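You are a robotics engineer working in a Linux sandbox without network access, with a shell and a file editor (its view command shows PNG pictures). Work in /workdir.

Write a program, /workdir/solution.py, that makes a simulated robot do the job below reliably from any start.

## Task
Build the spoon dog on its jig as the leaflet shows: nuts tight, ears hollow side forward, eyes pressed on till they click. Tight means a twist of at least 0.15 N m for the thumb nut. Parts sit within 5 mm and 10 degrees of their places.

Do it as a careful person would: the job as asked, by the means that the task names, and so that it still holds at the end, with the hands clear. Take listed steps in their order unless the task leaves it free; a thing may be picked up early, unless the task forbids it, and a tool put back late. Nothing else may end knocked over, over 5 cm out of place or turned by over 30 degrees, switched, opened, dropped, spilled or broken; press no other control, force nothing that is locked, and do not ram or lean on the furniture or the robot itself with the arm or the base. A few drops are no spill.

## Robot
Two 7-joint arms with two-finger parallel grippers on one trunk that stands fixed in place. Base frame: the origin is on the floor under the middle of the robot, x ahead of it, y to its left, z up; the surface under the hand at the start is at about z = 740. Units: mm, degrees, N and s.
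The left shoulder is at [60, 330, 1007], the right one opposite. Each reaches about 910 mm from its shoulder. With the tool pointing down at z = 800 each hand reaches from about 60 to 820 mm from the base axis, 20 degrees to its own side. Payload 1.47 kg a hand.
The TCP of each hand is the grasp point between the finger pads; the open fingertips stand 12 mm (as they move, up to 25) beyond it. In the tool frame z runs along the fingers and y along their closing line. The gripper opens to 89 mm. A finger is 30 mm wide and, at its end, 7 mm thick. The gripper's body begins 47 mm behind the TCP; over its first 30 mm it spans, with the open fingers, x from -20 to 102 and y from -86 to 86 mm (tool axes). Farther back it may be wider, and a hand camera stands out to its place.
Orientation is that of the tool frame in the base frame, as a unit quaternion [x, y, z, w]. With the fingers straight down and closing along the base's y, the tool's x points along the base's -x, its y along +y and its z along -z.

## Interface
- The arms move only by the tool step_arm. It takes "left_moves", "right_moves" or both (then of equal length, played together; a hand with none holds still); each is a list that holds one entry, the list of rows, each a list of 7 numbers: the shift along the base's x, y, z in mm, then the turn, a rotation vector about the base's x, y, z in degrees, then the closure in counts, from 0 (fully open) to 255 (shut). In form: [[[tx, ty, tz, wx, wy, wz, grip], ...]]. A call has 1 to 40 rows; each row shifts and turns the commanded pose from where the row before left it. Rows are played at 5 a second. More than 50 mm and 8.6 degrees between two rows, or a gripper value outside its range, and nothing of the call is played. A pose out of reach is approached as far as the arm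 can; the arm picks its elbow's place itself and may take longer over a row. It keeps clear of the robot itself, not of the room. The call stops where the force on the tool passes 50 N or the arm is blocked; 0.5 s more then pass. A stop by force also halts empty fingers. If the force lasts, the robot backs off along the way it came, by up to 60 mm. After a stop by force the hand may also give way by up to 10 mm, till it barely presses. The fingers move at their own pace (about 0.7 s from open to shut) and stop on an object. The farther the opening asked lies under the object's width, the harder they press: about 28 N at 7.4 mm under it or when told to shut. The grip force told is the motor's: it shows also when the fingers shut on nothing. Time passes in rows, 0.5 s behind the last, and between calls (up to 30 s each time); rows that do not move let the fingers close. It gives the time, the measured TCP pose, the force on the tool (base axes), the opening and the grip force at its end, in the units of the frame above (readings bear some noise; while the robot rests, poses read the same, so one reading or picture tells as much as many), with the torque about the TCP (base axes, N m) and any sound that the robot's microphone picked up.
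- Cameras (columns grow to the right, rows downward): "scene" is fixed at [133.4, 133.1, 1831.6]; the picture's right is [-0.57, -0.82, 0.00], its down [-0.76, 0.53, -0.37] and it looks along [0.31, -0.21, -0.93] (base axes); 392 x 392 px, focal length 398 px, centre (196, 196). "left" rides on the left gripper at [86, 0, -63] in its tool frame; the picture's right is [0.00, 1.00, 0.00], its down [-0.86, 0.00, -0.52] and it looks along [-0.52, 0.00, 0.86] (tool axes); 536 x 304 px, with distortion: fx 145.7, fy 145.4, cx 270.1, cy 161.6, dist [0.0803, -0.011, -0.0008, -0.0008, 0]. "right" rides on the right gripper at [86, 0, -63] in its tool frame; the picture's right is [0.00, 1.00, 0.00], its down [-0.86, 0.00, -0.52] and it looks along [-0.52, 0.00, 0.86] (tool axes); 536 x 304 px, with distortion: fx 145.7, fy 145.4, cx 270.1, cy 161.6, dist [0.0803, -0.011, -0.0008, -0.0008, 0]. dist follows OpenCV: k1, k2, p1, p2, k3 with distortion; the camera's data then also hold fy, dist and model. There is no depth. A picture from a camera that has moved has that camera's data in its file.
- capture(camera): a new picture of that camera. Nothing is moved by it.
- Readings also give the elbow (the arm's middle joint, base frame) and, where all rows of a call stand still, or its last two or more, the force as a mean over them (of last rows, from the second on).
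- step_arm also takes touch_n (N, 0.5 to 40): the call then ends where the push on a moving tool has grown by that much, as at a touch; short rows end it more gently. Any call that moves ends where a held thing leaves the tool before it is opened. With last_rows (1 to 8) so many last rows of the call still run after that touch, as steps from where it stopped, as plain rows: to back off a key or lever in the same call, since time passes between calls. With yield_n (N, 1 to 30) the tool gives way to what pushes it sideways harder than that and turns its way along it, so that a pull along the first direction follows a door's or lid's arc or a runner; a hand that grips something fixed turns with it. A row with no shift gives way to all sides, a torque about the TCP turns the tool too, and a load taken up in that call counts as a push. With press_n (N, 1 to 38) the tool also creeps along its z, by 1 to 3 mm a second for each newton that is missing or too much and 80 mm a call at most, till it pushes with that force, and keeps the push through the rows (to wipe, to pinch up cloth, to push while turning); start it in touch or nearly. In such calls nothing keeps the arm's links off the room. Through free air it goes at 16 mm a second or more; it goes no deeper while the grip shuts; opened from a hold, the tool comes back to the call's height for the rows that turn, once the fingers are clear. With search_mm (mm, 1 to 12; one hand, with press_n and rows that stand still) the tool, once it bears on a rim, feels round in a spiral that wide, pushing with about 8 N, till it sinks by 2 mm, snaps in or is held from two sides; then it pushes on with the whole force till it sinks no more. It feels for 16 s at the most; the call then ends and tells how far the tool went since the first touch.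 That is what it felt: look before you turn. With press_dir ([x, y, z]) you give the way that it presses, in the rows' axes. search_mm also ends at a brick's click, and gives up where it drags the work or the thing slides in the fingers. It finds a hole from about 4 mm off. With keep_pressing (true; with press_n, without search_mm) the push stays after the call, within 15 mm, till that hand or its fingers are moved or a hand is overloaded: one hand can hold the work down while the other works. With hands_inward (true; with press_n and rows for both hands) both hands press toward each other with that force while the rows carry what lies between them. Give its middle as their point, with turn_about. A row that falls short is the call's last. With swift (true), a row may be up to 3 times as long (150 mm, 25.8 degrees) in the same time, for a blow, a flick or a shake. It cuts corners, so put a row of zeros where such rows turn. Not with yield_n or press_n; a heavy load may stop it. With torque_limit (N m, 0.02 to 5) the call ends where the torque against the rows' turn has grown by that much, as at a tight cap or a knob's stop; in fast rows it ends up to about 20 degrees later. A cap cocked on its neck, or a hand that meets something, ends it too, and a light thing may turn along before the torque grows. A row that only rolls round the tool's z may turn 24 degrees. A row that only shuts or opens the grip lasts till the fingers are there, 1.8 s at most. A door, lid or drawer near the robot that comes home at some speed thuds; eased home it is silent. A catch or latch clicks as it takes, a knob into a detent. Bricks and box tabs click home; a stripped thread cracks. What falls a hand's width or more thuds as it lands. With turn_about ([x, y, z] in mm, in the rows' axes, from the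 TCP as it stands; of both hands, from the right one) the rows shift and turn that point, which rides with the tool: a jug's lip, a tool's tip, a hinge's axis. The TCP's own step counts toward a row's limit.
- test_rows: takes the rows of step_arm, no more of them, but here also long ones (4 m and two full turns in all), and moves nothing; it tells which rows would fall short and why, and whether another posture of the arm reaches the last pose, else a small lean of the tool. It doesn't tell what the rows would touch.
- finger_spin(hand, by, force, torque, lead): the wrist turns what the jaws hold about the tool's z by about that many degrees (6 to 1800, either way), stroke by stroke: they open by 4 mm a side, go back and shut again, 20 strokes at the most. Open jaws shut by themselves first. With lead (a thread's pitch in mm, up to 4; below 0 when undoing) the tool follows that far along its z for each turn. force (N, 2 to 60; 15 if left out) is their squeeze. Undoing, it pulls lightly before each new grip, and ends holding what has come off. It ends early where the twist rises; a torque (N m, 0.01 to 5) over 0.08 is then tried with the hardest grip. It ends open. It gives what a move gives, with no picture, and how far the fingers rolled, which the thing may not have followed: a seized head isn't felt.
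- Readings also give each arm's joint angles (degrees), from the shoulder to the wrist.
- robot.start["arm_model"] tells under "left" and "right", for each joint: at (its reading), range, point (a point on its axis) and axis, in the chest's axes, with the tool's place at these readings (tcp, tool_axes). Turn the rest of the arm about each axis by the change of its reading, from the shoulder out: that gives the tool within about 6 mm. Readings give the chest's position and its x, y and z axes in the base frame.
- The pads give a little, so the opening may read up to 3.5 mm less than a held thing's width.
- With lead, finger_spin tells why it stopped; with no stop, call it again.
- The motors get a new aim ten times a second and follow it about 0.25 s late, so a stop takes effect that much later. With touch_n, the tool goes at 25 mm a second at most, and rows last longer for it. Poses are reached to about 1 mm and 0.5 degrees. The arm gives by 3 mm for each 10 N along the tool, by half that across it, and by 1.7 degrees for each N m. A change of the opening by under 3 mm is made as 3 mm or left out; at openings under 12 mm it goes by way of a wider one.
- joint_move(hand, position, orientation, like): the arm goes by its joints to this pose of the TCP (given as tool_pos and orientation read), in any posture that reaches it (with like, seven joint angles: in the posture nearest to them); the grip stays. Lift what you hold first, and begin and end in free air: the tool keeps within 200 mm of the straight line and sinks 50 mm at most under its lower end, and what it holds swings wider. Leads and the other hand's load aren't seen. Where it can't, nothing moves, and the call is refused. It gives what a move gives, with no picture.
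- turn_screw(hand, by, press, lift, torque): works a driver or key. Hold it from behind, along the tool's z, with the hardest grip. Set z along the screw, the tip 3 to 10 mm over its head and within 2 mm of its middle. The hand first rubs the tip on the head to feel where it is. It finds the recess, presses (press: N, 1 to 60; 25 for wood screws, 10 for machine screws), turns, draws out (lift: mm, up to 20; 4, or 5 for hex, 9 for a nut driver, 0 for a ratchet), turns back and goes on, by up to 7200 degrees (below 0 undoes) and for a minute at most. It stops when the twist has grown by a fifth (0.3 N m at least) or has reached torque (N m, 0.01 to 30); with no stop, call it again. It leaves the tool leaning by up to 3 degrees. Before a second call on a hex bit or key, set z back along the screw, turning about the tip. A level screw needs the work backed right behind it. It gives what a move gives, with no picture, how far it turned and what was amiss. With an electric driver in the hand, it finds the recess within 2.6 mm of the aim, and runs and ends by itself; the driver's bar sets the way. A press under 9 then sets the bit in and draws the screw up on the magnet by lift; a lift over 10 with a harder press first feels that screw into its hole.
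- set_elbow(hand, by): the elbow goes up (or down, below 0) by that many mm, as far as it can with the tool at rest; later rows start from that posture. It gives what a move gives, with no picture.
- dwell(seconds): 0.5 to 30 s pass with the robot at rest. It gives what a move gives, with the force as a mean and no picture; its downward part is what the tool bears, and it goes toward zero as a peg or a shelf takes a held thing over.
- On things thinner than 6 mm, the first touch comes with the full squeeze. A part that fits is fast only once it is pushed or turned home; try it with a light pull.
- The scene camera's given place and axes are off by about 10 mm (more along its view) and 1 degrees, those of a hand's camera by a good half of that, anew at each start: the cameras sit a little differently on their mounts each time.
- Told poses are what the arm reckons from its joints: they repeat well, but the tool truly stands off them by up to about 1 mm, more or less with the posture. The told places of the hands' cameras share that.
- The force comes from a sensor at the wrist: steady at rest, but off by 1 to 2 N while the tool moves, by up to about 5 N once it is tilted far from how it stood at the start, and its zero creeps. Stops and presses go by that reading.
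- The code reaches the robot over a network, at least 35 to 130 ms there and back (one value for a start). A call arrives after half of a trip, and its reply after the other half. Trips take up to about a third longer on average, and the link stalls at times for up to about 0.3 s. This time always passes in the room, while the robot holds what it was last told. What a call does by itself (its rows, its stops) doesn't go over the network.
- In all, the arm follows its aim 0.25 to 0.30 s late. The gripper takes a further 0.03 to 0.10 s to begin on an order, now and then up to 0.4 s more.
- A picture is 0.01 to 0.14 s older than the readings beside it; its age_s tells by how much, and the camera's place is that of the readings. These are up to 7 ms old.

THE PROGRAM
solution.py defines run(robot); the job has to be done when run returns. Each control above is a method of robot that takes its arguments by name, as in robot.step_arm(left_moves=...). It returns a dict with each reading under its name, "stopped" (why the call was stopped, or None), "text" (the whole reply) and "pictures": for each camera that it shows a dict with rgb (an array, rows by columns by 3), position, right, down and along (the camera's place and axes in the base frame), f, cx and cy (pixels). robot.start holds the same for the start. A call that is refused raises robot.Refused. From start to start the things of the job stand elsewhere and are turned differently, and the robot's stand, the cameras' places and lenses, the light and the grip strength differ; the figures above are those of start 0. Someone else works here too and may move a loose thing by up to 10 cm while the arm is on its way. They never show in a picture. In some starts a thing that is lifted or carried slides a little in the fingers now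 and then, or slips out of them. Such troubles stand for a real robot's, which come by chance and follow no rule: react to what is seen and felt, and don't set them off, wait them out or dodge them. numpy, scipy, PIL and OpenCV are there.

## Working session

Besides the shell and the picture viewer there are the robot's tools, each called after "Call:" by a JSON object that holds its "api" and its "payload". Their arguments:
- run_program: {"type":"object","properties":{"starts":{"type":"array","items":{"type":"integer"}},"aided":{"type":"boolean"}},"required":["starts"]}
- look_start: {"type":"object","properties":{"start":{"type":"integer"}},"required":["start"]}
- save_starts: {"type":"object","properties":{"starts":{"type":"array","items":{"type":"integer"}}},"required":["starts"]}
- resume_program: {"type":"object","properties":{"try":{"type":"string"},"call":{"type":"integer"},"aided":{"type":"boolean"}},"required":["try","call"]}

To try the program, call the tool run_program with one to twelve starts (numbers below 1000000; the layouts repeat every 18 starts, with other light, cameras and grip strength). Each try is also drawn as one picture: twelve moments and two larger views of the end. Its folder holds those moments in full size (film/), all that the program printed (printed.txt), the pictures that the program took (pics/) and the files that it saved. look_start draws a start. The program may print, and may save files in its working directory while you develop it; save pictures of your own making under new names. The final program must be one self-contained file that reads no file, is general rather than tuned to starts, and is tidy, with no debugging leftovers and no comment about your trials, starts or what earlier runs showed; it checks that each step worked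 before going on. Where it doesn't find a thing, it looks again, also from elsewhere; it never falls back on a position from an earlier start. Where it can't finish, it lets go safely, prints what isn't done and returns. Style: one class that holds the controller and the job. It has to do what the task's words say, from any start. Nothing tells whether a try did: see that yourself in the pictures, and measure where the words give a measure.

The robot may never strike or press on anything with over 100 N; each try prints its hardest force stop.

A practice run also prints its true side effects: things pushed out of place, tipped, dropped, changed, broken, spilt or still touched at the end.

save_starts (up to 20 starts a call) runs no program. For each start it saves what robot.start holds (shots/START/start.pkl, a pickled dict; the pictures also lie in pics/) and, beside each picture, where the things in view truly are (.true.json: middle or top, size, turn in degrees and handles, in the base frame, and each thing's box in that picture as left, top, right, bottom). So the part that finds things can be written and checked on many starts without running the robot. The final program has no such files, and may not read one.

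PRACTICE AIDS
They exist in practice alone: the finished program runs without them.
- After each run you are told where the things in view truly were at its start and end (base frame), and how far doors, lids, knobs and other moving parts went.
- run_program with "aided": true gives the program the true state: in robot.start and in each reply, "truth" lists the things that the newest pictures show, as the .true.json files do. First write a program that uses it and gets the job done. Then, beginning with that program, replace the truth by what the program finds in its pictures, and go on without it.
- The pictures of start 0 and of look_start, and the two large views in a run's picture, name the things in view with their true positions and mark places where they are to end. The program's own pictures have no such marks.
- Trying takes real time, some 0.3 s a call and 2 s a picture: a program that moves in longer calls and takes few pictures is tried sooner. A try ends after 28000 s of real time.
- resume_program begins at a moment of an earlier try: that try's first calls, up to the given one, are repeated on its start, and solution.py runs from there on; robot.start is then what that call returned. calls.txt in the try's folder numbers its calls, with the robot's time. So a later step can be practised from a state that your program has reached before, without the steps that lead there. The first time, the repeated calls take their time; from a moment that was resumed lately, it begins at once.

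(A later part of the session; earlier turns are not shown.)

```bash
cd /workdir; cp -r src bak/src_ctx9a
cat src/h_robot.py
```

```text
# ---------------------------------------------------------------- the controller and the job

class Trouble(Exception):
    """A step didn't go as planned."""


class Blocked(Trouble):
    """A hand can't get where it is to go."""


class Lost(Trouble):
    """A thing isn't where it was thought to be."""

    def __init__(self, thing, message):
        super().__init__(message)
        self.thing = thing


def facing(place, yaw=0.0, lean=0.0):
    """A tool pose with the fingers down, leaning that far away from the camera's side."""
    return shift(place) @ turn(Z, yaw) @ turn(Y, 180 - lean)


SLANTS = ((-0.7, 0.5, 1), (-0.2, -0.8, 1), (0.3, 0.3, 1))  # three sides from which to look at a thing


def other(hand):
    return HANDS[hand == "left"]


def viewpoints(target, distance):
    """Tool poses whose cameras show a point from about that far, and how far each view is from the ideal."""
    attitudes = [(lean, 0) for lean in (0, -20, 20, -40, 40, -60, -80)] + list(itertools.product((25, 60), (90, -90)))
    tools = np.array([facing(target, yaw, lean) @ turn(Z, roll) for yaw in range(0, 360, 20) for lean, roll in attitudes])
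    tilts, farther = np.array(list(itertools.product((0, 14, 28), (1.0, 1.25, 1.6, 2.2)))).T
    backs = np.array([shift(-apply(MOUNT, turn(X, tilt)[:3, 2] * length)) for tilt, length in zip(tilts, distance * farther)])
    return (tools[:, None] @ backs).reshape(-1, 4, 4), np.tile((tilts / 30) ** 2 + 4 * (farther - 1), len(tools))


def from_side(wish, yaw=None):
    """A rating of views by how nearly they are from the wished direction, with the tool turned to that yaw."""
    def dislike(tools, sides):
        askew = 0 if yaw is None else angle(tools[:, :3, 0] * [1, 1, 0], facing((0, 0, 0), yaw)[:3, 0])
        return (angle(sides, wish) / 15) ** 2 + (askew / 40) ** 2
    return dislike


class SpoonDog:
    def __init__(self, robot):
        self.robot = robot
        self.readings = dict(robot.start)
        self.arms = {hand: make_arm(robot.start["arm_model"][hand], robot.start["chest position"]) for hand in HANDS}
        self.mounts = {hand: MOUNT.copy() for hand in HANDS}
        self.grip = {hand: 0.0 for hand in HANDS}
        self.held = {hand: None for hand in HANDS}
        self.trail = {hand: [] for hand in HANDS}
        self.things = []
        self.steps = leaflet_steps()
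        self.jig = None
        self.sounds = []
        self.doubted = []
        self.shunned = []
        self.searches = 0
        self.unexplored = TALLEST_PART

    # ------------------------------------------------------------ readings and single calls

    def tool(self, hand):
        rotation = Rotation.from_quat(self.readings[hand + "_orientation"]).as_matrix()
        return pose(rotation, self.readings[hand + "_tool_pos"])

    def joints(self, hand):
        """The arm's posture. Of the two sets of shoulder angles that give it, the one with less twist."""
        joints = np.array(self.readings[hand + "_joint angles"], float)
        if abs(joints[0]) + abs(joints[2]) > 180:
            joints[:3] = joints[0] % 360 - 180, -joints[1], joints[2] % 360 - 180
        return joints

    def gap(self, hand):
        return float(self.readings[hand + "_finger_gap"])

    def force(self, hand):
        """The force on the tool, as a mean where the last call ended at rest."""
        return np.array(self.readings.get(hand + "_mean force", self.readings[hand + "_ft_force"]), float)

    def call(self, control, **arguments):
        try:
            reply = getattr(self.robot, control)(**arguments)
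        except self.robot.Refused as refusal:
            raise Trouble(f"{control} was refused: {refusal}") from refusal
        if "left_tool_pos" in reply or "right_tool_pos" in reply:
            self.readings = {**{key: value for key, value in self.readings.items() if "mean" not in key}, **reply}
            for hand, thing in self.held.items():
                if thing:
                    thing.pose = self.tool(hand) @ thing.in_hand
        if reply.get("heard"):
            self.sounds.append(str(reply["heard"]))
            self.note("heard", reply["heard"])
        return reply

    def play(self, hand, rows, **options):
        """Plays rows with one hand and tells why they were stopped, if they were."""
        for first in range(0, len(rows), 40):
            stopped = self.call("step_arm", **{hand + "_moves": [rows[first:first + 40]]}, **options)["stopped"]
            for holder, thing in self.held.items():
                if thing and ("left the tool" in (stopped or "") or self.gap(holder) < thing.gap - max(0.8, 0.3 * thing.gap)):
                    self.check_hold(holder)
            if stopped:
                return stopped
        return None

    def check_hold(self, hand):
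        """Tells, once the fingers have come to rest, what has become of a thing that has moved between them."""
        thing = self.held[hand]
        self.call("step_arm", **{hand + "_moves": [self.still(hand, 2)]})
        thing.gap = self.gap(hand)
        if thing.gap < 0.8:
            self.held[hand] = None
            raise Lost(thing, f"the {thing.name} slipped out of the fingers")
        thing.misses += MOST_MISSES
        raise Trouble(f"the {thing.name} has slid in the fingers")

    def still(self, hand, count=1):
        return [[0.0] * 6 + [self.grip[hand]]] * count

    def line(self, hand, *tools, stride=25.0, rest=1):
        """Moves the tool straight through the poses."""
        for way in (tools, tools[-1:]):
            stopped = self.play(hand, rows_along([self.tool(hand), *way], self.grip[hand], stride) + self.still(hand, rest))
            miss = inv(tools[-1]) @ self.tool(hand)
            if stopped or norm(miss[:3, 3]) > 25 or turned(miss) > 8:
                break
            if norm(miss[:3, 3]) < 2 + stride / 6 and turned(miss) < 3:
                return
        raise Blocked(f"the {hand} hand didn't get where it was sent: {stopped or 'it fell short'}")

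    def set_gap(self, hand, gap):
        if self.grip[hand] != counts(gap):
            self.grip[hand] = counts(gap)
            self.play(hand, self.still(hand))

    def picture(self, hand):
        shot = self.call("capture", camera=hand)["pictures"][hand]
        picture = make_picture(shot, hand, round(self.gap(hand), 1), self.mounts)
        if self.held[hand]:
            picture.load = apply(self.held[hand].in_hand, self.held[hand].mesh.faces)
        return picture

    def feel(self, hand, target, force, stride=2.0, **options):
        """Moves the tool slowly to a pose and tells whether it met something on the way."""
        rows = rows_along([self.tool(hand), target], self.grip[hand], stride) + self.still(hand)
        return bool(self.play(hand, rows, touch_n=force, **options))

    # ------------------------------------------------------------ keeping clear

    def above_floor(self, tools, points):
        """For each tool pose, how far points that ride with the tool stay from the floor and the wall."""
        heights = tools[:, 2, :3] @ points.T + tools[:, 2, 3:]
        least = heights.min(1) - TABLE - self.unexplored
        if self.jig:
            wall = self.jig.pose[0, 3] + TABLE_TOP[0][1]
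            least = np.minimum(least, wall - (tools[:, 0, :3] @ points.T + tools[:, 0, 3:]).max(1))
        rows, columns = np.nonzero((heights < TABLE + 40) & (least > 0)[:, None])
        low = (tools[rows, :3, :3] @ points[columns, :, None])[..., 0] + tools[rows, :3, 3]
        np.minimum.at(least, rows, low[:, 2] - floor_under(low, self.things))
        return least

    def obstacles(self, hand, skip=None, with_other=True):
        """Points on all that a hand has to keep clear of."""
        points = [apply(thing.pose, thing.points) for thing in self.things + self.doubted
                  if thing not in (skip, self.held[hand])]
        if with_other:
            points.append(apply(self.tool(other(hand)), hand_points(round(self.gap(other(hand))))))
        return np.concatenate(points + [TRUNK])

    def room(self, tools, gap, points):
        """For each tool pose, how far the hand stays from the floor, which it may graze, and from the points."""
        clear = self.above_floor(tools, hand_points(round(gap))) + 1.0
        free = clear > 0
        clear[free] = np.minimum(clear[free], hand_clearance(tools[free], gap, points))
        return clear

    def load_room(self, hand, tools, points):
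        """For each tool pose, how far what the hand holds stays from the floor and from the points."""
        if not self.held[hand]:
            return np.full(len(tools), np.inf)
        load = apply(self.held[hand].in_hand, thinned(self.held[hand].points, 4.0))
        nearest = cKDTree(points).query(apply(tools, load), distance_upper_bound=30)[0].min(1)
        return np.minimum(nearest, self.above_floor(tools, load))

    def tool_room(self, hand, tools):
        """For each tool pose, how far the hand as it is, and what it holds, stay from all else."""
        points = self.obstacles(hand)
        near = cKDTree(tools[:, :3, 3]).query(points, distance_upper_bound=300)[0]
        points = np.concatenate([points[near < 60], thinned(points[(near >= 60) & (near < 300)], 6.0), TRUNK[:1]])
        return np.minimum(self.room(tools, self.gap(hand), points), self.load_room(hand, tools, points))

    def arm_room(self, hand, joints, points):
        """For each posture, how far the arm's links stay from the table and the points."""
        middles, radii = link_balls(self.arms[hand], joints)
        distance = np.minimum(cKDTree(points).query(middles, distance_upper_bound=130)[0], middles[..., 2] - TABLE)
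        return (distance - radii).min(1)

    def between_arms(self, hand, joints, their_joints):
        """For postures of both arms, how far the links of one stay from the links of the other."""
        middles, radii = link_balls(self.arms[hand], joints)
        theirs = link_balls(self.arms[other(hand)], their_joints)[0]
        return (norm(middles[:, :, None] - theirs[:, None]) - radii - radii[:, None]).min((1, 2))

    def link_room(self, hand, joints):
        """For each posture, how far the arm's links stay from all else, and its hand from the other arm's links."""
        tools, theirs = forward(self.arms[hand], joints)[0], self.joints(other(hand))[None]
        middles, radii = link_balls(self.arms[other(hand)], theirs)
        to_hand = hand_distance(apply(inv(tools), middles[0]).reshape(-1, 3), self.gap(hand)).reshape(len(tools), -1)
        return np.min([self.arm_room(hand, joints, thinned(self.obstacles(hand)[:-len(TRUNK)], 10.0)),
                       self.between_arms(hand, joints, theirs), (to_hand - radii).min(1)], 0)

    def posture_cost(self, hand, tools, points):
        """How awkward each tool pose is for the arm; infinite out of reach or with a link at the points."""
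        if not len(tools):
            return np.zeros(0), np.zeros((0, 7))
        joints, awkward = inverse(self.arms[hand], tools)
        return np.where(self.arm_room(hand, joints, points) > 0, awkward, np.inf), joints

    # ------------------------------------------------------------ longer moves

    def lifted(self, hand, joints, height):
        """A posture with the tool about that much higher, drawn in toward the shoulder."""
        if not height:
            return joints
        arm = self.arms[hand]
        tool = forward(arm, joints[None])[0]
        inward = (arm.point[0] - tool[0, :3, 3]) * [1, 1, 0]
        tool[0, :3, 3] += height * (Z + unit(inward) * np.clip((norm(inward) - 450) / 300, 0, 0.7))
        result = inverse(arm, tool, joints, 10)[0][0]
        result[6] = joints[6]
        return result

    def detours(self, hand, start, goal):
        """Ways between two postures, each as the postures to pass: first straight or over the things, where an empty
        hand clears all that may stand on the table, then back the way it came, then round the things. A load may
        also keep low till it is near."""
        arm, chance = self.arms[hand], np.random.default_rng(len(self.shunned))
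        ends = forward(arm, np.array([start, goal]))[0]
        span = (ends[1] - ends[0])[:3, 3] * [1, 1, 0]
        rises = [(0, 0), (0, 50), (50, 0), (50, 50), (50, 120), (120, 50), (120, 120), (200, 200), (280, 280)]
        if norm(span) > 130 and not self.held[hand]:
            lowest = [apply(T, hand_points(round(self.gap(hand))))[:, 2].min() for T in ends]
            rises.insert(0, np.maximum(0, TABLE + TALLEST_PART + 20 - np.array(lowest)))
        for back, (first, last) in itertools.product((0, 70), rises):
            out, before = inverse(arm, ends @ shift(0, 0, -back), np.array([start, goal]), 8)[0]
            yield [start, out, self.lifted(hand, out, first), self.lifted(hand, before, last), before, goal]
        for short, side, rise in itertools.product((100, 190), (0, -90, 90), (8, 35)) if self.held[hand] else ():
            if norm(span) > short + 40:
                move = span - short * unit(span) + side * np.cross(Z, unit(span)) + rise * Z
                moves = np.outer([0.25, 0.5, 0.75, 1, 1], move) + np.outer([0.6, 0.4, 0.2, 0, 0], rise * Z)
                moves[-1, 2] = max(rise, (ends[1] - ends[0])[2, 3])
                passed, awkward = inverse(arm, np.array([shift(move) for move in moves]) @ ends[0], start, 14)
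                if np.isfinite(awkward).all() and np.abs(np.diff([start, *passed], axis=0)).max() < 60:
                    yield [start, *passed, goal]
        back = []
        for stops in self.trail[hand][::-1]:
            back += stops[::-1]
            for rise in (0, 150):
                yield [start, *back, self.lifted(hand, back[-1], rise), self.lifted(hand, goal, rise), goal]
        for _ in range(60):
            backs = np.array([shift(0, 0, -length) for length in chance.uniform(0, 90, 2)])
            steps = chance.normal((-40, 0.25 * arm.point[0, 1], 50), 80, (2, 3)) * chance.uniform(0.3, 1.3, (2, 1))
            near = inverse(arm, ends @ backs, np.array([start, goal]), 8)[0]
            far, awkward = inverse(arm, np.array([shift(step) for step in steps]) @ ends @ backs, near, 12)
            if np.isfinite(awkward).all() and np.abs(far - near).max() < 120:
                yield [start, near[0], far[0], far[1], near[1], goal]

    def path_through(self, hand, stops):
        """The postures and tool poses on the way through some postures, and how far the tool has come at each."""
        steps = [int((np.abs(b - a) * [3, 3, 2, 2, 1.3, 1.3, 0.8]).max() / 3) + 1 for a, b in zip(stops, stops[1:])]
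        joints = np.vstack([np.linspace(a, b, count + 1) for a, b, count in zip(stops, stops[1:], steps)])
        tools = forward(self.arms[hand], joints)[0]
        along = np.concatenate([[0], np.cumsum(norm(np.diff(tools[:, :3, 3], axis=0)))])
        return Record(stops=stops, joints=joints, tools=tools, along=along,
                      height=(np.diff(along) * (tools[1:, 2, 3] - TABLE)).sum())

    def route(self, hand, goal, slack):
        """A clear path to a posture; with a load, the lowest. It may be tighter than wished by `slack` mm."""
        paths = (self.path_through(hand, stops) for stops in self.detours(hand, self.joints(hand), goal))
        if self.held[hand]:
            paths = itertools.chain(sorted(itertools.islice(paths, 30), key=lambda path: path.height), paths)
        best, most = None, -slack
        for number, path in enumerate(paths):
            clear = np.minimum(self.tool_room(hand, path.tools), self.link_room(hand, path.joints) + 12)
            wanted = np.minimum(clear[0] + 0.15 * path.along, clear[-1] + 0.15 * (path.along[-1] - path.along))
            spare = (clear - wanted.clip(None, 20)).min()
            if spare > most and (spare > -1.5 or clear.min() > min(4, clear[0] - 1, clear[-1] - 1)):
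                best, most = path, spare
            if best and most > -1.5 - 0.25 * max(0, number - 24):
                break
        self.note("route", hand, number, most if best else "none")
        if not best:
            raise Blocked(f"no clear way for the {hand} hand")
        return best

    def travel(self, hand, target, rest=1, slack=np.inf):
        """Takes the tool to a pose by a clear way, and the elbow up to where it was planned."""
        goal, awkward = inverse(self.arms[hand], target[None])
        if not np.isfinite(awkward[0]):
            raise Blocked(f"out of the {hand} hand's reach")
        path = self.route(hand, goal[0], slack)
        tools, self.trail[hand] = path.tools, self.trail[hand][-2:] + [path.stops]
        off_start, off_end = self.tool(hand)[:3, 3] - tools[0, :3, 3], target[:3, 3] - tools[-1, :3, 3]
        tools[:, :3, 3] += np.linspace(off_start, off_end, len(tools))
        self.line(hand, *tools[1:-1], target, stride=24.0 if self.held[hand] else 42.0, rest=rest)
        planned, elbow = forward(self.arms[hand], np.array([goal[0], self.joints(hand)]))[1][:, 3]
        if norm(planned - elbow) > 60 and planned[2] - elbow[2] > 10:
            self.call("set_elbow", hand=hand, by=planned[2] - elbow[2])
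            self.note("elbow", hand, planned - elbow, planned - forward(self.arms[hand], self.joints(hand)[None])[1][0, 3], (inv(target) @ self.tool(hand))[:3, 3])
            self.line(hand, target, rest=rest)

    def rest_pose(self, hand):
        joints = np.append(REST_POSTURE[:6], self.joints(hand)[6].clip(-120, 120))
        return forward(self.arms[hand], joints[None])[0][0]

    def parked(self, hand):
        off = inv(self.rest_pose(hand)) @ self.tool(hand)
        return norm(off[:3, 3]) < 80 and angle(off[:3, 2], Z) < 25

    def park(self, hand):
        """Takes a hand out of the other's way."""
        if not self.parked(hand):
            self.travel(hand, self.rest_pose(hand), 0)
        self.trail[hand] = []

    # ------------------------------------------------------------ looking about

    def look_at(self, hand, target, distance, dislike, margin=20.0):
        """A picture of a point from about that far. `dislike` rates tool poses and the sides from which they look."""
        tools, cost = viewpoints(target, distance)
        cost = cost + dislike(tools, unit((tools @ MOUNT)[:, :3, 3] - target))
        points, joints, tries = thinned(self.obstacles(hand, with_other=False), 8.0), np.zeros((len(tools), 7)), 0
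        total = np.full(len(tools), np.inf)
        groups = np.array_split(np.argsort(cost), 24)
        for group, later in zip(groups, [cost[group[0]] for group in groups[1:]] + [np.inf]):
            group = group[self.tool_room(hand, tools[group]) >= margin]
            if len(group):
                awkward, joints[group] = self.posture_cost(hand, tools[group], points)
                way = (np.abs(joints[group] - self.joints(hand)) * [1, 1, 1, 1, 1, 1, 0.6]).max(1)
                tight = np.maximum(0, 45 - self.link_room(hand, joints[group]))
                total[group] = np.where(tight < 42, cost[group] + awkward + way / 60 + (tight / 20) ** 2, np.inf)
            while total.min() < later + 2 and tries < 6:
                best, tries = total.argmin(), tries + 1
                try:
                    self.travel(hand, tools[best], 2, 8.0 if tries < 5 else np.inf)
                    return self.picture(hand)
                except Blocked as trouble:
                    self.note("look_at", trouble)
                    total[np.abs(joints - joints[best]).max(1) < 30] = np.inf
        raise Blocked(f"the {hand} hand can't look at {np.round(target)}")

    def find_the_jig(self):
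        """Finds the jig and the leaflet from high above, and the cameras' rough places on the hands."""
        pictures = []
        for spots in ([(370, 40, -10), (440, 170, 10), (380, 320, 35)], [(520, 150, 60), (300, 100, 0)]):
            for hand, side in zip(HANDS, (1, -1)):
                self.park(other(hand))
                for x, y, yaw in spots:
                    self.travel(hand, facing((x, side * y + 50, 1070), side * yaw))
                    pictures.append(self.picture(hand))
                self.mounts[hand] = mount_by_fingers([picture for picture in pictures if picture.hand == hand])
            found = find_jig(pictures)
            if found is not None:
                self.jig = make_thing(JIG, found)
                self.things += [self.jig, make_thing(LEAFLET, find_leaflet(pictures, self.jig))]
                return pictures
        raise Trouble("the jig isn't to be seen")

    def calibrate_cameras(self, pictures):
        """Looks at the jig from several sides with each hand and fits the cameras' poses."""
        for hand, side in zip(HANDS[::-1], (-1, 1)):
            self.park(other(hand))
            for wish, yaw, gap in (((-0.5, 0.6, 1), 50, OPEN), ((-0.7, -0.5, 1), 110, 50), ((0.1, -0.1, 1), 190, 20),
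                                   ((0, 0.5, 1), 270, OPEN)):
                self.set_gap(hand, gap)
                dislike = from_side(np.multiply(wish, [1, side, 1]), side * yaw)
                pictures.append(self.look_at(hand, middle_of(self.jig) - 40 * Z, 235, dislike, 25.0))
        poses = []
        for hand in HANDS:
            own = [picture for picture in pictures if picture.hand == hand]
            jig = make_thing(JIG, self.jig.pose)
            fit(own[-4:], jig, np.array([6, 6, 4, 0.3, 0.3, 1.5]))
            score = calibrate(own, jig, np.array([4, 4, 1.5, 0.1, 0.1, 1]))
            self.note("calibration", hand, score, untwist(inv(MOUNT) @ self.mounts[hand]) * [1, 1, 1, 57.3, 57.3, 57.3], jig.pose[:3, 3], heading(jig.pose))
            if score < 0.3:
                raise Trouble(f"the {hand} camera's pictures don't fit the jig")
            poses.append(jig.pose)
        self.jig.pose = poses[0] @ twist(untwist(inv(poses[0]) @ poses[1]) / 2)

    def survey(self, spots, distance, wish):
        """Pictures of the table from above each of the spots."""
        pictures = []
        for hand in sorted(HANDS, key=self.parked):
            shoulders = np.array([self.arms[each].point[0] for each in (hand, other(hand))])
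            for spot in spots:
                if norm(shoulders - spot).argmin() == 0:
                    try:
                        self.park(other(hand))
                        pictures.append(self.look_at(hand, spot, distance, from_side(wish)))
                    except Blocked as trouble:
                        self.note("survey", trouble)
        return pictures

    def table_spots(self):
        offsets = [(-150, 380), (30, 380), (200, 360), (0, 190), (-160, 190), (-160, 0), (-160, -190), (0, -190),
                   (190, -270), (190, -400), (20, -380), (-150, -380)]
        return [self.jig.pose[:3, 3] + (x, y - 13, -12) for x, y in offsets]

    def find(self, kind):
        return next((thing for thing in self.things if thing.kind is kind), None)

    def missing(self):
        """The kinds of the parts that the job needs and whose places aren't known."""
        kinds = [step.kind for step in self.steps]
        for thing in self.things:
            if thing.kind in kinds:
                kinds.remove(thing.kind)
        return kinds

    def gone(self, pictures, thing):
        """Whether a loose thing is missing from pictures that should show it."""
        close = [picture for picture in nearest_pictures(pictures, thing, 4)
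                 if norm(camera(picture)[:3, 3] - middle_of(thing)) < 400]
        seen, others = make_thing(thing.kind, thing.pose), [each for each in self.things if each is not thing]
        score = fit(close, seen, np.array([1.5, 1.5, 0.5, 0.2, 0.2, 1.0]), others)
        if len(close) > 1 and seen.marks > 12 and score < min(0.33, 0.55 * thing.score):
            self.note("absent", thing.name, score, thing.score)
        return len(close) > 1 and seen.marks > 12 and score < min(0.33, 0.55 * thing.score)

    def follow_board(self, pictures, kind):
        """Finds a board anew. If it has been moved, what lay on it is forgotten."""
        old = self.find(kind)
        new = find_board(pictures, kind, self.jig, [thing for thing in self.things if thing.slab and thing is not old])
        if new and old:
            score = fit(nearest_pictures(pictures, old, 5), make_thing(kind, old.pose), np.full(6, 0.3), search=False)
            self.note("board", kind.name, apart(kind, old.pose, new.pose), new.score, score)
            if apart(kind, old.pose, new.pose) < 3 or new.score < 1.15 * score:
                return
            self.things = [thing for thing in self.things if self.holder(thing) or not on_slab(middle_of(thing), old)]
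        self.things += filter(None, [new])

    def take_stock(self, pictures, least):
        """Finds in the pictures the boards and parts whose places aren't known. Returns the doubtful finds."""
        for kind in (SPOON_BOARD, FITTINGS_BOARD):
            self.follow_board(pictures, kind)
        self.things = [thing for thing in self.things
                       if not thing.grips or thing.placed or self.holder(thing) or not self.gone(pictures, thing)]
        for board, kind, place, leans in RACKS:
            if kind in self.missing() and self.find(board):
                fits = [make_thing(kind, self.find(board).pose @ place @ turn(Y, lean)) for lean in leans]
                if all(norm(middle_of(fits[0]) - middle_of(each)) > 15 for each in self.things if each.kind is kind):
                    close, doubt = nearest_pictures(pictures, fits[0], 4), np.array([1.3, 1.3, 0.5, 1.5, 1.5, 1.5])
                    for thing in fits:
                        thing.score, thing.racked = fit(close, thing, doubt, self.things), True
                    self.things += [thing for thing in [max(fits, key=lambda thing: thing.score)] if thing.score > 0.33]
        (x0, x1), (y0, y1) = TABLE_TOP
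        doubtful = []
        for black, height in ((False, TALLEST_PART + 4), (True, 35)):
            kinds = [kind for kind in self.missing() if (kind.colour == BLACK) == black]
            if kinds:
                corner = self.jig.pose[:3, 3] * [1, 1, 0] + TABLE * Z
                found, others = find_parts(pictures, self.jig, self.things, kinds, corner + (x0 - 8, y0 - 8, -2),
                                           corner + (x1, y1 + 8, height), least)
                self.things += found
                doubtful += others
                self.note("found", [(thing.name, round(thing.score, 2), middle_of(thing).round()) for thing in found])
        return [thing for thing in doubtful if thing.kind in self.missing()]

    def views_of(self, thing, distance=130):
        return [picture for wish in SLANTS for picture in self.survey([middle_of(thing)], distance, wish)]

    def look_closely(self, thing):
        """Takes a thing's pose anew from close by, whichever way up it lies."""
        pictures = self.views_of(thing)
        if pictures:
            seen = reconsidered(pictures, self.jig, thing, [each for each in self.things if each is not thing])
            self.note("closely", thing.name, thing.score, seen.score, middle_of(seen), "up", seen.pose[2, :3], "moved", apart(thing.kind, thing.pose, seen.pose))
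            thing.pose, thing.score = seen.pose, seen.score

    def search(self, kinds, pictures=(), near=None):
        """Looks for what is missing till these kinds are found: near a place if one is given, then all over the
        table, then closer."""
        pictures, doubtful = list(pictures), []
        above = Z + 0.3 * (self.searches > 0) * turn(Z, 110 * self.searches)[:3, 0] - 0.15 * X
        self.searches += 1
        for stage in range(near is None, 4):
            if stage == 0:
                corners = ((-70, -70), (60, -60), (60, 60), (-70, 70))
                pictures += self.survey([near * [1, 1, 0] + (x, y, TABLE) for x, y in corners], 230, above)
            elif stage == 1:
                self.unexplored = TALLEST_PART
                pictures += self.survey(self.table_spots(), 260, above)
            else:
                for wish in SLANTS:
                    pictures += self.survey([middle_of(thing) for thing in doubtful[:3]], 130, wish)
            doubtful = self.take_stock(pictures, 0.4 if stage < 3 else 0.27)
            self.unexplored = 45.0 * bool(set(kinds) & set(self.missing()))
            if not self.unexplored:
                return
        self.unexplored = 0.0

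    def note(self, *words):
        pass
```

```bash
cd /workdir; cat src/j_job.py
```

```text
    # ------------------------------------------------------------ taking and leaving things

    def side_views(self, hand, base, away):
        """Two tool poses beside the given one that show what is before the fingers from different sides."""
        offsets = np.array(list(itertools.product((-50, -25, 0), (-45, -25, 0, 25, 45), (0, 25, 55))), float)
        moves = offsets @ np.array([base[:3, 0], base[:3, 1], away])
        tools = np.array([shift(move * share) @ base for move in moves for share in (0.25, 0.5, 0.75, 1)] + [base])
        clear = self.tool_room(hand, tools)
        joints, awkward = inverse(self.arms[hand], np.concatenate([tools[3::4], [base]]))
        fine = (clear[:-1].reshape(-1, 4).min(1) > min(12, clear[-1] - 2)) & np.isfinite(awkward[:-1])
        fine &= np.abs(joints[:-1] - joints[-1]).max(1) < 60
        if not fine.any():
            return base, base
        return [tools[3::4][np.where(fine, offsets @ [-0.6, side, -0.4], -np.inf).argmax()] for side in (1, -1)]

    def come_up_to(self, hand, target, away, short):
        """Brings the tool to that many mm short of a pose, by way of places that show it from different sides.
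        Returns the pictures from these places."""
        near, base = shift(away * short) @ target, shift(away * (short + 25)) @ target
        if np.isinf(inverse(self.arms[hand], base[None])[1][0]):
            base = near
        first, second = self.side_views(hand, base, away)
        self.travel(hand, first, 2)
        pictures = [self.picture(hand)]
        for way in ((base, second), (base, near)):
            self.line(hand, *way, stride=20.0, rest=2)
            pictures.append(self.picture(hand))
        return pictures

    def beside(self, thing):
        """All else that may hide a thing from a camera, the fingers that hold something included."""
        fingers = [make_thing(make_kind("fingers", finger_mesh(self.gap(hand)), 9.0), self.tool(hand))
                   for hand in HANDS if self.held[hand]]
        return [each for each in self.things if each is not thing] + fingers

    def locate(self, pictures, thing, T):
        """The pose, near the given one, that a loose or held thing has in close pictures."""
        seen = make_thing(thing.kind, T)
        level = stands(seen) and not self.holder(thing)
        doubt = np.array([2.5, 2.5, 1.5, *((0.4, 0.4, 2.5) if level else (3, 3, 4))])
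        if len(thing.likes) > 1 and not level:
            doubt[3:] = 8
        score = fit(pictures, seen, doubt, self.beside(thing), rounds=4)
        self.note("locate", thing.name, score, "was", thing.score, untwist(inv(T) @ seen.pose) * [1, 1, 1, 57.3, 57.3, 57.3])
        if score < min(0.33, 0.6 * thing.score):
            raise Lost(thing, f"the {thing.name} isn't where it was")
        if len(thing.likes) > 1:
            return shift(middle_of(seen)) @ pose(Rotation.align_vectors(seen.pose[:3, 2], T[:3, 2])[0].as_matrix() @ T[:3, :3]) @ shift(-thing.middle)
        return seen.pose

    def take(self, thing, way, T):
        """Closes a hand on a thing that has about that pose."""
        hand, giver, tip = way.hand, self.holder(thing), finger_tip(way.width)
        self.set_gap(hand, opening(way.width))
        points = apply(inv(way.tool), thing.points)
        depth = tip - points[(np.abs(points[:, 0]) < 20) & (np.abs(points[:, 1]) < way.width / 2 + 12), 2].min()
        short = min(depth, 40) + 10
        T = self.locate(self.come_up_to(hand, T @ way.tool, -(T @ way.tool)[:3, 2], short), thing, T)
        target = over_floor(T @ way.tool, way.width, self.things) if way.low else T @ way.tool
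        if not giver:
            thing.pose = T
            if self.room(target[None], opening(way.width), around(self.obstacles(hand, thing), target[:3, 3]))[0] < -1.5:
                raise Trouble(f"no room for the fingers at the {thing.name}")
        self.line(hand, target @ shift(0, 0, 5 - short), stride=5.0)
        met = self.feel(hand, target @ shift(0, 0, 5), 3.0, 1.5) if way.low else self.feel(hand, target, 5.0, 4.0)
        off = (inv(target) @ self.tool(hand))[:3, 3]
        self.note("at grasp", thing.name, off, met)
        if off[2] < -2.5:
            self.line(hand, self.tool(hand) @ shift(0, 0, -short))
            raise Lost(thing, f"the fingers met something at the {thing.name}")
        self.set_gap(hand, 0.0)
        self.note("closed", self.gap(hand), "for", way.width, self.readings[hand + "_ft_force"])
        least = way.width - 4.5 if len(thing.likes) > 1 and way.then != "put down" else 0.8
        if not least < self.gap(hand) < way.width + 3.2:
            self.let_go(hand, short, way.width)
            raise Lost(thing, f"the fingers didn't close on the {thing.name}")
        in_hand = inv(self.tool(hand)) @ T
        thing.in_hand = shift(0, -apply(in_hand, way.centre)[1], 0) @ in_hand
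        width = thing.width if giver else None
        thing.width, thing.centre, thing.gap, thing.misses = way.width, way.centre, self.gap(hand), 0
        self.held[hand], thing.pose, thing.down = thing, self.tool(hand) @ thing.in_hand, -self.tool(hand)[2, :3]
        if giver:
            self.let_go(giver, 50, width)

    def let_go(self, hand, distance, width):
        """Opens the fingers and draws them back."""
        self.held[hand] = None
        self.set_gap(hand, opening(width))
        backs = [self.tool(hand) @ shift(0, 0, -length) for length in (distance, distance / 2, 12)]
        reached = np.isfinite(inverse(self.arms[hand], np.array(backs), self.joints(hand))[1])
        self.line(hand, backs[reached.argmax() if reached.any() else -1], stride=8.0)

    def lift(self, hand):
        """Raises what a hand has just taken: straight out of a rest, else slantwise if something is over it."""
        thing = self.held[hand]
        ways = [Z] + [unit(turn(Z, yaw)[:3, 0] + rise * Z) for rise in (1.2, 0.4) for yaw in range(0, 360, 45)]
        lengths = (8, 13, 18, 24, 30, 37, 45)[2 * thing.racked:]
        tools = np.array([shift(way * length) @ self.tool(hand) for way in ways for length in lengths])
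        clear = self.tool_room(hand, tools).reshape(len(ways), -1).min(1).clip(None, 8)
        best = 0 if thing.racked or clear[0] > min(2, clear.max() - 1.5) else clear.argmax()
        self.note("lift", best, clear[0], clear.max())
        thing.racked = False
        self.line(hand, shift(ways[best] * (18 if clear[0] > 6 else 45)) @ self.tool(hand), stride=6.0)

    def watch(self, hand):
        """The other hand's pictures of what a hand holds, from sides square to its own camera's."""
        thing, pictures = self.held[hand], []
        points = apply(thing.in_hand, thinned(thing.points, thing.radius))
        sides_seen = [unit((self.tool(hand) @ MOUNT)[:3, 3] - middle_of(thing))]

        def dislike(tools, sides):
            eyes = (inv(self.tool(hand)) @ tools @ MOUNT)[:, None, None, :3, 3]
            sights = points[:, None] + unit(eyes - points[:, None]) * np.array([[5], [12], [22], [35], [55], [80], [110]])
            screened = hand_distance(sights.reshape(-1, 3), self.gap(hand)).reshape(sights.shape[:3]).min(2) < 0
            return 6 * screened.mean(1) + 5 * ((sides @ np.transpose(sides_seen)) ** 2).sum(1)

        self.set_gap(other(hand), 60.0)
        for _ in range(2):
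            try:
                pictures.append(self.look_at(other(hand), middle_of(thing), 115 + 0.6 * thing.radius, dislike))
                sides_seen.append(unit(camera(pictures[-1])[:3, 3] - middle_of(thing)))
                self.note("watch", sides_seen[-1] * 10, norm(camera(pictures[-1])[:3, 3] - middle_of(thing)), "own", sides_seen[0] * 10)
            except Blocked as trouble:
                self.note("watch", trouble)
        self.park(other(hand))
        return pictures

    def measure_hold(self, hand, own, watched):
        """Fits the pose that a thing has in the hand, where it may have slid, to that hand's own pictures and the
        other hand's; returns how far it was off."""
        thing, tool = self.held[hand], self.tool(hand)
        pictures = [Record(**{**vars(picture), "told": tool, "load": picture.load[:0]}) for picture in own] + watched
        axes, others = tool @ shift(apply(thing.in_hand, thing.centre)), self.beside(thing)

        def refit(T, doubt=(0.8, 0.5, 0.8, 1.5, 2, 1.5)):
            guess = make_thing(thing.kind, T)
            guess.score = fit(pictures, guess, np.array(doubt), others, axes, rounds=4)
            return guess

        seen = refit(thing.pose)
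        scores = [seen.score]
        for drop, swing in sorted(itertools.product((0, 7, 14, 21), (0, -10, 10, -20, 20, -30, 30)), key=norm):
            slide = shift(drop * thing.down) @ turn(Y, np.degrees(swing / max(thing.radius, 40)))
            guess = refit(axes @ slide @ inv(axes) @ thing.pose, (1.5, 0.6, 3, 2.5, 7 if thing.radius > 12 else 3, 4))
            scores.append(guess.score)
            if guess.score > max(1.1 * seen.score, seen.score + max(guess.marks, 25) ** -0.5):
                seen = refit(guess.pose)
            if seen.score > 0.5 or not watched:
                break
        change = apart(thing.kind, seen.pose, thing.pose)
        self.note("in hand", thing.name, scores[:6], len(scores), seen.score, seen.marks,
                  apply(inv(tool) @ seen.pose, thing.centre) - apply(thing.in_hand, thing.centre), untwist(inv(tool) @ seen.pose @ inv(thing.in_hand))[3:] * 57.3)
        if seen.score < 0.3:
            thing.misses += 1
            raise Trouble(f"the {thing.name} can't be made out in the fingers")
        thing.pose, thing.in_hand = seen.pose, inv(tool) @ seen.pose
        thing.misses += 0.4 * (change > 3)
        return change

    def set_aside(self, hand, goal):
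        """Sets what a hand holds down on the table, from a little above."""
        thing = self.held[hand]
        target = goal @ inv(thing.in_hand)
        self.line(hand, shift(0, 0, 12) @ target, stride=6.0)
        self.feel(hand, shift(0, 0, -4) @ target, 3.0, 1.5)
        self.note("set down", thing.name, (inv(goal) @ thing.pose)[:3, 3])
        self.let_go(hand, 40, thing.width)
        if not (stands(thing) and thing.pose[2, 2] > 0):
            self.look_closely(thing)

    def put_down(self, hand):
        """Feels what a hand holds down onto the table, however it may sit in the fingers."""
        thing = self.held[hand]
        self.park(other(hand))
        turns = np.array([facing((0, 0, 0), 0, lean) @ turn(Z, roll) for lean in (0, 25, 50)
                          for roll in range(0, 360, 90 if lean else 360)])
        riding = np.concatenate([apply(thing.in_hand, thing.points), hand_points(round(self.gap(hand)))])
        turns[:, 2, 3] = 30 - apply(turns, riding)[..., 2].min(1)
        points = thinned(self.obstacles(hand, with_other=False), 8.0)
        for goals in self.places_aside(thing, turns @ thing.in_hand):
            tools = goals @ inv(thing.in_hand)
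            cost = self.posture_cost(hand, tools, points)[0] + apply(goals, thing.middle[None])[:, 0, 2] / 6
            cost[np.minimum(self.tool_room(hand, tools), self.tool_room(hand, shift(0, 0, -22) @ tools) + 5) < 10] = np.inf
            if np.isfinite(cost).any():
                self.travel(hand, tools[cost.argmin()])
                self.feel(hand, shift(0, 0, -60) @ self.tool(hand), 3.0, 3.0)
                return self.let_go(hand, 60, thing.width + 15)
        raise Trouble(f"no room to put the {thing.name} down")

    def carry_out(self, way):
        """Does the next move of a plan: takes its thing, sets it down or passes it on."""
        hand, thing = way.hand, way.thing
        self.note("way", thing.name, hand, way.then, way.cost, "width", way.width, "tip", apply(way.tool, finger_tip(way.width) * Z),
                  "z", way.tool[:3, 2], "leans", [round(angle((T @ way.tool)[:3, 2], -Z)) for T in way.poses])
        self.park(other(hand))
        if not self.held[hand]:
            self.take(thing, way, way.poses[0])
            thing.misses = MOST_MISSES * (way.then == "put down")
            return self.lift(hand)
        self.travel(hand, (way.meeting if way.then == "pass" else shift(0, 0, 30) @ way.poses[-1]) @ inv(thing.in_hand), 2)
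        if self.measure_hold(hand, [self.picture(hand)], self.watch(hand)) > 3:
            return
        if way.then == "pass":
            self.take(thing, way.taker, thing.pose)
        else:
            self.set_aside(hand, way.poses[-1])

    # ------------------------------------------------------------ mounting

    def align(self, pictures, support):
        """Fits the pose that a support has for the hand that took the pictures, and carries the dog along."""
        before, turns = support.pose, [1.0, 1.0, 3.0]
        if support.kind is not SKULL:
            support.pose = pose(self.jig.pose[:3, :3], middle_of(support)) @ shift(-support.middle)
            turns = [0.03, 0.03, 0.1]
        score = fit(pictures, support, np.array([1.8, 1.8, 1.2, *turns]),
                    [each for each in self.things if each not in self.held.values()], rounds=4)
        change = shift(middle_of(support) - apply(before, support.middle))
        self.note("align", support.name, score, support.marks, untwist(inv(before) @ support.pose) * [1, 1, 1, 57.3, 57.3, 57.3])
        if score < 0.22:
            support.pose = before
            raise Trouble(f"the {support.name} isn't as it should be")
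        for thing in self.things:
            if thing is not support and support.kind is not SKULL and (thing.placed or thing is self.jig):
                thing.pose = change @ thing.pose

    def agree_on(self, pictures, support):
        """Shifts pictures so that they show a support where it is known to be."""
        for picture in pictures:
            seen = make_thing(support.kind, support.pose)
            score = fit([picture], seen, np.array([1.2, 1.2, 1.2, 0.02, 0.02, 0.02]), self.beside(support))
            self.note("  agree", score, seen.marks, middle_of(support) - middle_of(seen))
            if score > 0.25:
                picture.told = shift(middle_of(support) - middle_of(seen)) @ picture.told
        return pictures

    def press(self, hand, force, rows=9, aside=(0, 0)):
        """Pushes down with that force, aslant by as much as the arm gives outward under it, and moves aside."""
        outward = unit((self.tool(hand)[:3, 3] - self.arms[hand].point[0]) * [1, 1, 0])
        self.play(hand, [[*np.divide(aside, 3), 0, 0, 0, 0, self.grip[hand]]] * 3 + self.still(hand, rows - 3),
                  press_n=force, press_dir=unit(-Z - 0.26 * outward).tolist())

    def off_seat(self, hand, goal):
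        return self.held[hand].pose[:3, 3] - goal[:3, 3]

    def peck(self, hand, step, goal, spot):
        """Lowers the held part over a spot near its seat till it touches or is well in. Tells where it then is."""
        off = self.off_seat(hand, goal)
        rise = max(step.entry + 3.5 - off[2], 4.0 * (off[2] < step.entry + 1.5))
< truncated lines 251-291 >
...ld[hand]))
        turns = (25, 50, 75, 50, 25, 0) if self.joints(hand)[6] < -90 else (-25, -50, -75)
        tools = [axis @ turn(Z, degrees) @ inv(axis) @ tool for degrees in turns]
        self.play(hand, rows_along([tool, *tools], self.grip[hand], 2.0) + self.still(hand))
        tool = self.tool(hand)
        stopped = self.feel(hand, shift(0, 0, 4.5) @ tool, 2.2, 1.0)
        self.play(hand, self.still(hand, 4))
        rise, pull = self.tool(hand)[2, 3] - tool[2, 3], hanging - self.force(hand)[2]
        self.note("  thread", stopped, rise, pull)
        if pull > 1.0:
            self.feel(hand, shift(0, 0, -1) @ tool, pull, 1.0)
        return pull > 1.0 or stopped and rise < 3

    def insert(self, hand, step, goal):
        """Puts the held part on its seat, or as far as it goes by hand, from just over it."""
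        over = shift(0, 0, step.entry + 14) @ goal @ inv(self.held[hand].in_hand)
        try:
            self.line(hand, over, shift(0, 0, -10) @ over, stride=2.5, rest=4)
            hanging = self.force(hand)[2]
            if not self.find_way_in(hand, step, goal) or step.finish == "rest" and not self.lower(hand, step, goal):
                raise Trouble(f"the {step.name} stays {self.off_seat(hand, goal)[2]:.1f} mm off its seat")
            if step.finish == "screw" and not self.start_thread(hand, hanging):
                raise Trouble(f"the {step.name}'s thread hasn't caught")
        except Trouble:
            self.line(hand, shift(0, 0, over[2, 3] - self.tool(hand)[2, 3]) @ self.tool(hand), stride=5.0)
            raise

    def tighten(self, hand):
        """Spins a nut down its stud and tells whether it got tight."""
        for _ in range(5):
            reply = self.call("finger_spin", hand=hand, by=1800, force=20, torque=NUT_TORQUE, lead=PITCH)
            self.grip[hand] = counts(self.gap(hand))
            self.note("spin", reply.get("fingers rolled"), self.tool(hand)[:3, 3])
            if "torque asked for" in (reply["stopped"] or ""):
                return True
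            if self.gap(hand) < 10:
                break
        return False

    def tighten_again(self, nut):
        """Goes back to a nut on its stud, spins it on and tells whether it got tight."""
        ways = [way for hand in HANDS for way in self.cheapest(hand, nut, False, nut.pose @ nut.likes, True)]
        if not ways:
            return False
        way = min(ways, key=lambda way: way.cost)
        target = way.poses[0] @ way.tool
        self.park(other(way.hand))
        self.set_gap(way.hand, opening(way.width))
        pictures = self.come_up_to(way.hand, target, Z, 30)
        fits = [make_thing(NUT, shift(0, 0, rise) @ nut.pose) for rise in (0, 4, 8)]
        seen = max(fits, key=lambda each: fit(pictures, each, np.array([2, 2, 2, 0.5, 0.5, 1]), self.beside(nut)))
        self.feel(way.hand, shift(middle_of(seen) - middle_of(nut)) @ target, 5.0, 3.0)
        self.set_gap(way.hand, 0.0)
        tight = self.tighten(way.hand)
        self.let_go(way.hand, 35, way.width)
        return tight

    def press_till_click(self, hand, forces):
        """Presses ever harder, and gives way to the sideways force, which would cock an eye on its pin."""
        start, zero, given = self.tool(hand)[2, 3], self.force(hand), np.zeros(2)
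        for force in forces:
            if not self.clicked() and start - self.tool(hand)[2, 3] < 3:
                aside = 0.7 * (self.force(hand) - zero)[:2].clip(-4, 4)
                self.press(hand, force, aside=aside)
                given += aside
                self.note("press", force, self.tool(hand)[2, 3] - start, self.force(hand) - zero)
        self.press(hand, 5, 12, -given)
        self.note("eased", self.tool(hand)[2, 3] - start, self.readings[hand + "_ft_force"])

    def press_from_above(self, eye):
        """Presses an eye that sits on its pin home with the shut fingers' tips."""
        top = middle_of(eye) + (eye.middle[2] + finger_tip(0)) * Z
        tools, choices = np.array([facing(top, yaw) for yaw in range(0, 360, 15)]), []
        for hand in HANDS:
            points = self.obstacles(hand, eye, with_other=False)
            awkward = self.posture_cost(hand, shift(0, 0, 25) @ tools, thinned(points, 12.0))[0]
            awkward -= self.room(tools, 0, around(points, top)).clip(None, 3)
            choices.append((awkward.min(), hand, tools[awkward.argmin()]))
        _, hand, target = min(choices, key=lambda choice: choice[0])
        self.park(other(hand))
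        self.set_gap(hand, 0.0)
        self.travel(hand, shift(0, 0, 25) @ target)
        self.line(hand, shift(0, 0, 8) @ target, stride=5.0)
        if self.feel(hand, shift(0, 0, -3) @ target, 3.0, 1.0):
            self.note("tips", self.tool(hand)[:3, 3] - target[:3, 3])
            self.press_till_click(hand, (15, 22, 28, 33, 38, 38))
        self.line(hand, shift(0, 0, 30) @ target, stride=6.0)
        self.set_gap(hand, 20.0)

    def clicked(self):
        """Whether an eye was heard to click on, and not to pop off since."""
        heard = " ".join(self.sounds)
        return max(heard.rfind("snap"), heard.rfind("click")) > heard.rfind("pop")

    def mount(self, step, way):
        """Puts the part that a hand holds in its place, lets go and checks the result. Tells if it did: a part
        that has moved much in the fingers needs a new plan."""
        hand, thing, support = way.hand, way.thing, self.find(step.support)
        self.park(other(hand))
        like = inv(support.pose @ step.seat) @ way.poses[-1]
        pictures = self.come_up_to(hand, way.poses[-1] @ inv(thing.in_hand), Z, step.entry + 20)
        self.align(pictures, support)
        change = self.measure_hold(hand, pictures, self.agree_on(self.watch(hand), support))
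        self.sounds, goal = [], support.pose @ step.seat @ like
        if len(thing.likes) > 1:
            goal = goal @ turn(Z, heading(inv(goal) @ thing.pose) * goal[2, 2])
        if change > 8 or change > 2.5 and not self.cheapest(hand, thing, goals=goal[None], screwed=step.finish == "screw"):
            return False
        self.insert(hand, step, goal)
        if step.finish == "click":
            self.press_till_click(hand, (12, 18, 23, 28))
        self.held[hand], thing.placed, step.thing = None, True, thing
        step.fast = self.tighten(hand) if step.finish == "screw" else step.finish == "rest" or self.clicked()
        thing.pose = support.pose @ step.seat
        self.let_go(hand, 35, thing.width)
        base, pictures = self.tool(hand), []
        for view in self.side_views(hand, base, Z):
            self.line(hand, base, view, rest=2)
            pictures.append(self.picture(hand))
        self.check(step, pictures)
        return True

    def shown_in_place(self, step, pictures):
        """How well the pictures bear out that a step's part is on its seat."""
        seen, others = make_thing(step.kind, step.thing.pose), [each for each in self.things if each is not step.thing]
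        pivot = shift(seen.pose[:3, 3] + Z * (POST_TOP + 10) * (step.seat[2, 3] < 0))
        score = fit(pictures, seen, np.array([1.0, 1.0, 2.0, 2.5, 2.5, 2.5]), others, pivot, rounds=4)
        self.note("inspect", step.name, score, seen.marks, middle_of(seen) - middle_of(step.thing), untwist(inv(step.thing.pose) @ seen.pose)[3:] * 57.3)
        return score

    def check(self, step, pictures):
        """Makes sure that a step's part is in its place and fast. One that isn't to be seen there is looked for;
        if it is nowhere else and was felt or heard to go home, it is taken to be hidden in its place."""
        thing = step.thing
        if self.shown_in_place(step, pictures) < 0.42 and self.shown_in_place(step, self.views_of(thing)) < 0.42:
            self.things.remove(thing)
            self.doubted.append(thing)
            try:
                self.recover(thing)
            finally:
                self.doubted.remove(thing)
                if thing.kind in self.missing() and (step.fast or step.finish == "click"):
                    self.things.append(thing)
            if thing not in self.things:
                step.thing = None
                raise Trouble(f"the {step.name} has come off")
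            print(f"The {step.name} can't be made out in its place.")
        if step.finish == "click" and not step.fast:
            self.press_from_above(thing)
            step.fast = self.clicked()
        if step.finish == "screw" and not step.fast:
            step.fast = self.tighten_again(thing)
        if not step.fast:
            if step.finish == "click":
                thing.pose, thing.placed, thing.racked, step.thing = shift(0, 0, 1.2) @ thing.pose, False, True, None
            raise Trouble(f"the {step.name} isn't fast")

    # ------------------------------------------------------------ the job

    def way_aside(self, thing):
        for rests in (usual_rests(thing), thing.rests):
            ways = list(itertools.islice(self.ways_aside(thing, rests), 3))
            if ways:
                return min(ways, key=lambda way: way.cost)
        raise Trouble(f"no way to set the {thing.name} aside")

    def way_to_clear(self, step):
        """The next move in setting aside what a hand holds to no purpose, or what lies where the dog is to stand."""
        things = [thing for thing in self.held.values() if thing and thing.kind is not step.kind]
        if not any(self.held.values()) and step in self.steps[:5]:
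            things = [thing for thing in self.loose(NUT) + self.loose(EYE) if on_slab(middle_of(thing), self.jig, -4)]
        for thing in things:
            with contextlib.suppress(Trouble):
                return self.way_aside(thing)
        return None

    def loose(self, kind):
        return [thing for thing in self.things if thing.kind is kind and not thing.placed]

    def recover(self, thing):
        """Looks for a thing that has gone from its place, and closely at all that turns up."""
        known = list(self.things)
        self.search([thing.kind], near=middle_of(thing))
        for found in [each for each in self.things if each not in known and each.grips and not each.racked]:
            self.look_closely(found)

    def fell_in_place(self, step, thing):
        """Whether a part that was lost over its seat has come down on it."""
        seat = make_thing(step.kind, self.find(step.support).pose @ step.seat)
        if thing.kind is not step.kind or norm((middle_of(seat) - middle_of(thing))[:2]) > 35:
            return False
        pictures, fits = self.views_of(seat), []
        for rise in (0, step.entry / 2, step.entry):
            fits.append(make_thing(step.kind, shift(0, 0, rise) @ seat.pose))
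            fits[-1].score = fit(pictures, fits[-1], np.array([1.5, 1.5, 2, 4, 4, 6]), self.things, rounds=4)
        seen = max(fits, key=lambda each: each.score)
        self.note("fell in place?", [(each.score, apart(step.kind, each.pose, seat.pose)) for each in fits])
        if seen.score < 0.45 or (seen.pose - seat.pose)[2, 3] < -2.5:
            return False
        seen.racked = True
        self.things.append(seen)
        if apart(step.kind, seen.pose, seat.pose) < (step.entry if step.finish == "screw" else 3):
            seen.pose, seen.placed, step.thing, step.fast = seat.pose, True, seen, step.finish == "rest"
        return True

    def next_way(self, step):
        """The next move toward a step's end."""
        for hand, thing in self.held.items():
            if thing and thing.misses >= MOST_MISSES:
                self.put_down(hand)
                raise Lost(thing, f"the {thing.name} was put down")
        if not self.loose(step.kind):
            self.recover(make_thing(step.kind, self.jig.pose))
        things = [thing for thing in self.loose(step.kind) if self.holder(thing)] or self.loose(step.kind)
        if not things:
            raise Trouble(f"no {step.kind.name} is to be seen")
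        return self.way_to_clear(step) or self.plan(sorted(things, key=lambda thing: -thing.pose[2, 2]), step)

    def do(self, step):
        """Does one step of the leaflet, with new tries after mishaps."""
        mishaps, lost = [], None
        for _ in range(60):
            way = None
            try:
                if lost:
                    thing, lost = lost, None
                    if not self.fell_in_place(step, thing):
                        self.recover(thing)
                if step.thing:
                    return self.check(step, [])
                way = self.next_way(step)
                if way.then != "mount" or not self.holder(way.thing):
                    self.carry_out(way)
                elif self.mount(step, way):
                    return
            except Trouble as trouble:
                self.note("TROUBLE", trouble)
                mishaps.append(str(trouble))
                if isinstance(trouble, Lost) and not self.holder(trouble.thing):
                    lost = trouble.thing
                    self.things.remove(lost)
                for thing in filter(None, self.held.values()):
                    thing.misses += 1 if way else MOST_MISSES
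                if way and ("slipped" not in mishaps[-1] or mishaps.count(mishaps[-1]) > 1):
                    self.shunned.append(way)
                if len(mishaps) > 16 or not way and mishaps.count(mishaps[-1]) > 2:
                    break
        raise Trouble(f"the {step.name} can't be mounted: {mishaps[-1] if mishaps else 'too many moves'}")

    def prepare(self):
        pictures = self.find_the_jig()
        self.calibrate_cameras(pictures)
        self.search(self.missing(), pictures[6:])

    def last_look(self):
        """Checks once more the parts that no nut holds, and mounts again those that have come off."""
        for kinds in ((TAIL,), (EYE, EAR)):
            steps = [step for step in self.steps if step.kind in kinds]
            pictures = self.views_of(steps[0].thing, 150)
            for step in steps:
                if self.shown_in_place(step, pictures) < 0.42:
                    self.do(step)

    def withdraw(self):
        """Sets down what a hand still holds and takes both hands away from the work."""
        for hand in sorted(HANDS, key=lambda hand: not self.held[hand]):
            try:
                if self.held[hand]:
                    self.put_down(hand)
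                self.park(hand)
            except Trouble as trouble:
                print(f"The {hand} hand stays where it is: {trouble}.")

    def build(self):
        try:
            self.prepare()
            for step in self.steps:
                self.do(step)
            self.last_look()
        except Trouble as trouble:
            print(f"Stopped: {trouble}.")
        finally:
            self.withdraw()
        left = [step.name for step in self.steps if not (step.thing and step.fast)]
        print("Not done: " + ", ".join(left) + "." if left else "The spoon dog is built.")
```

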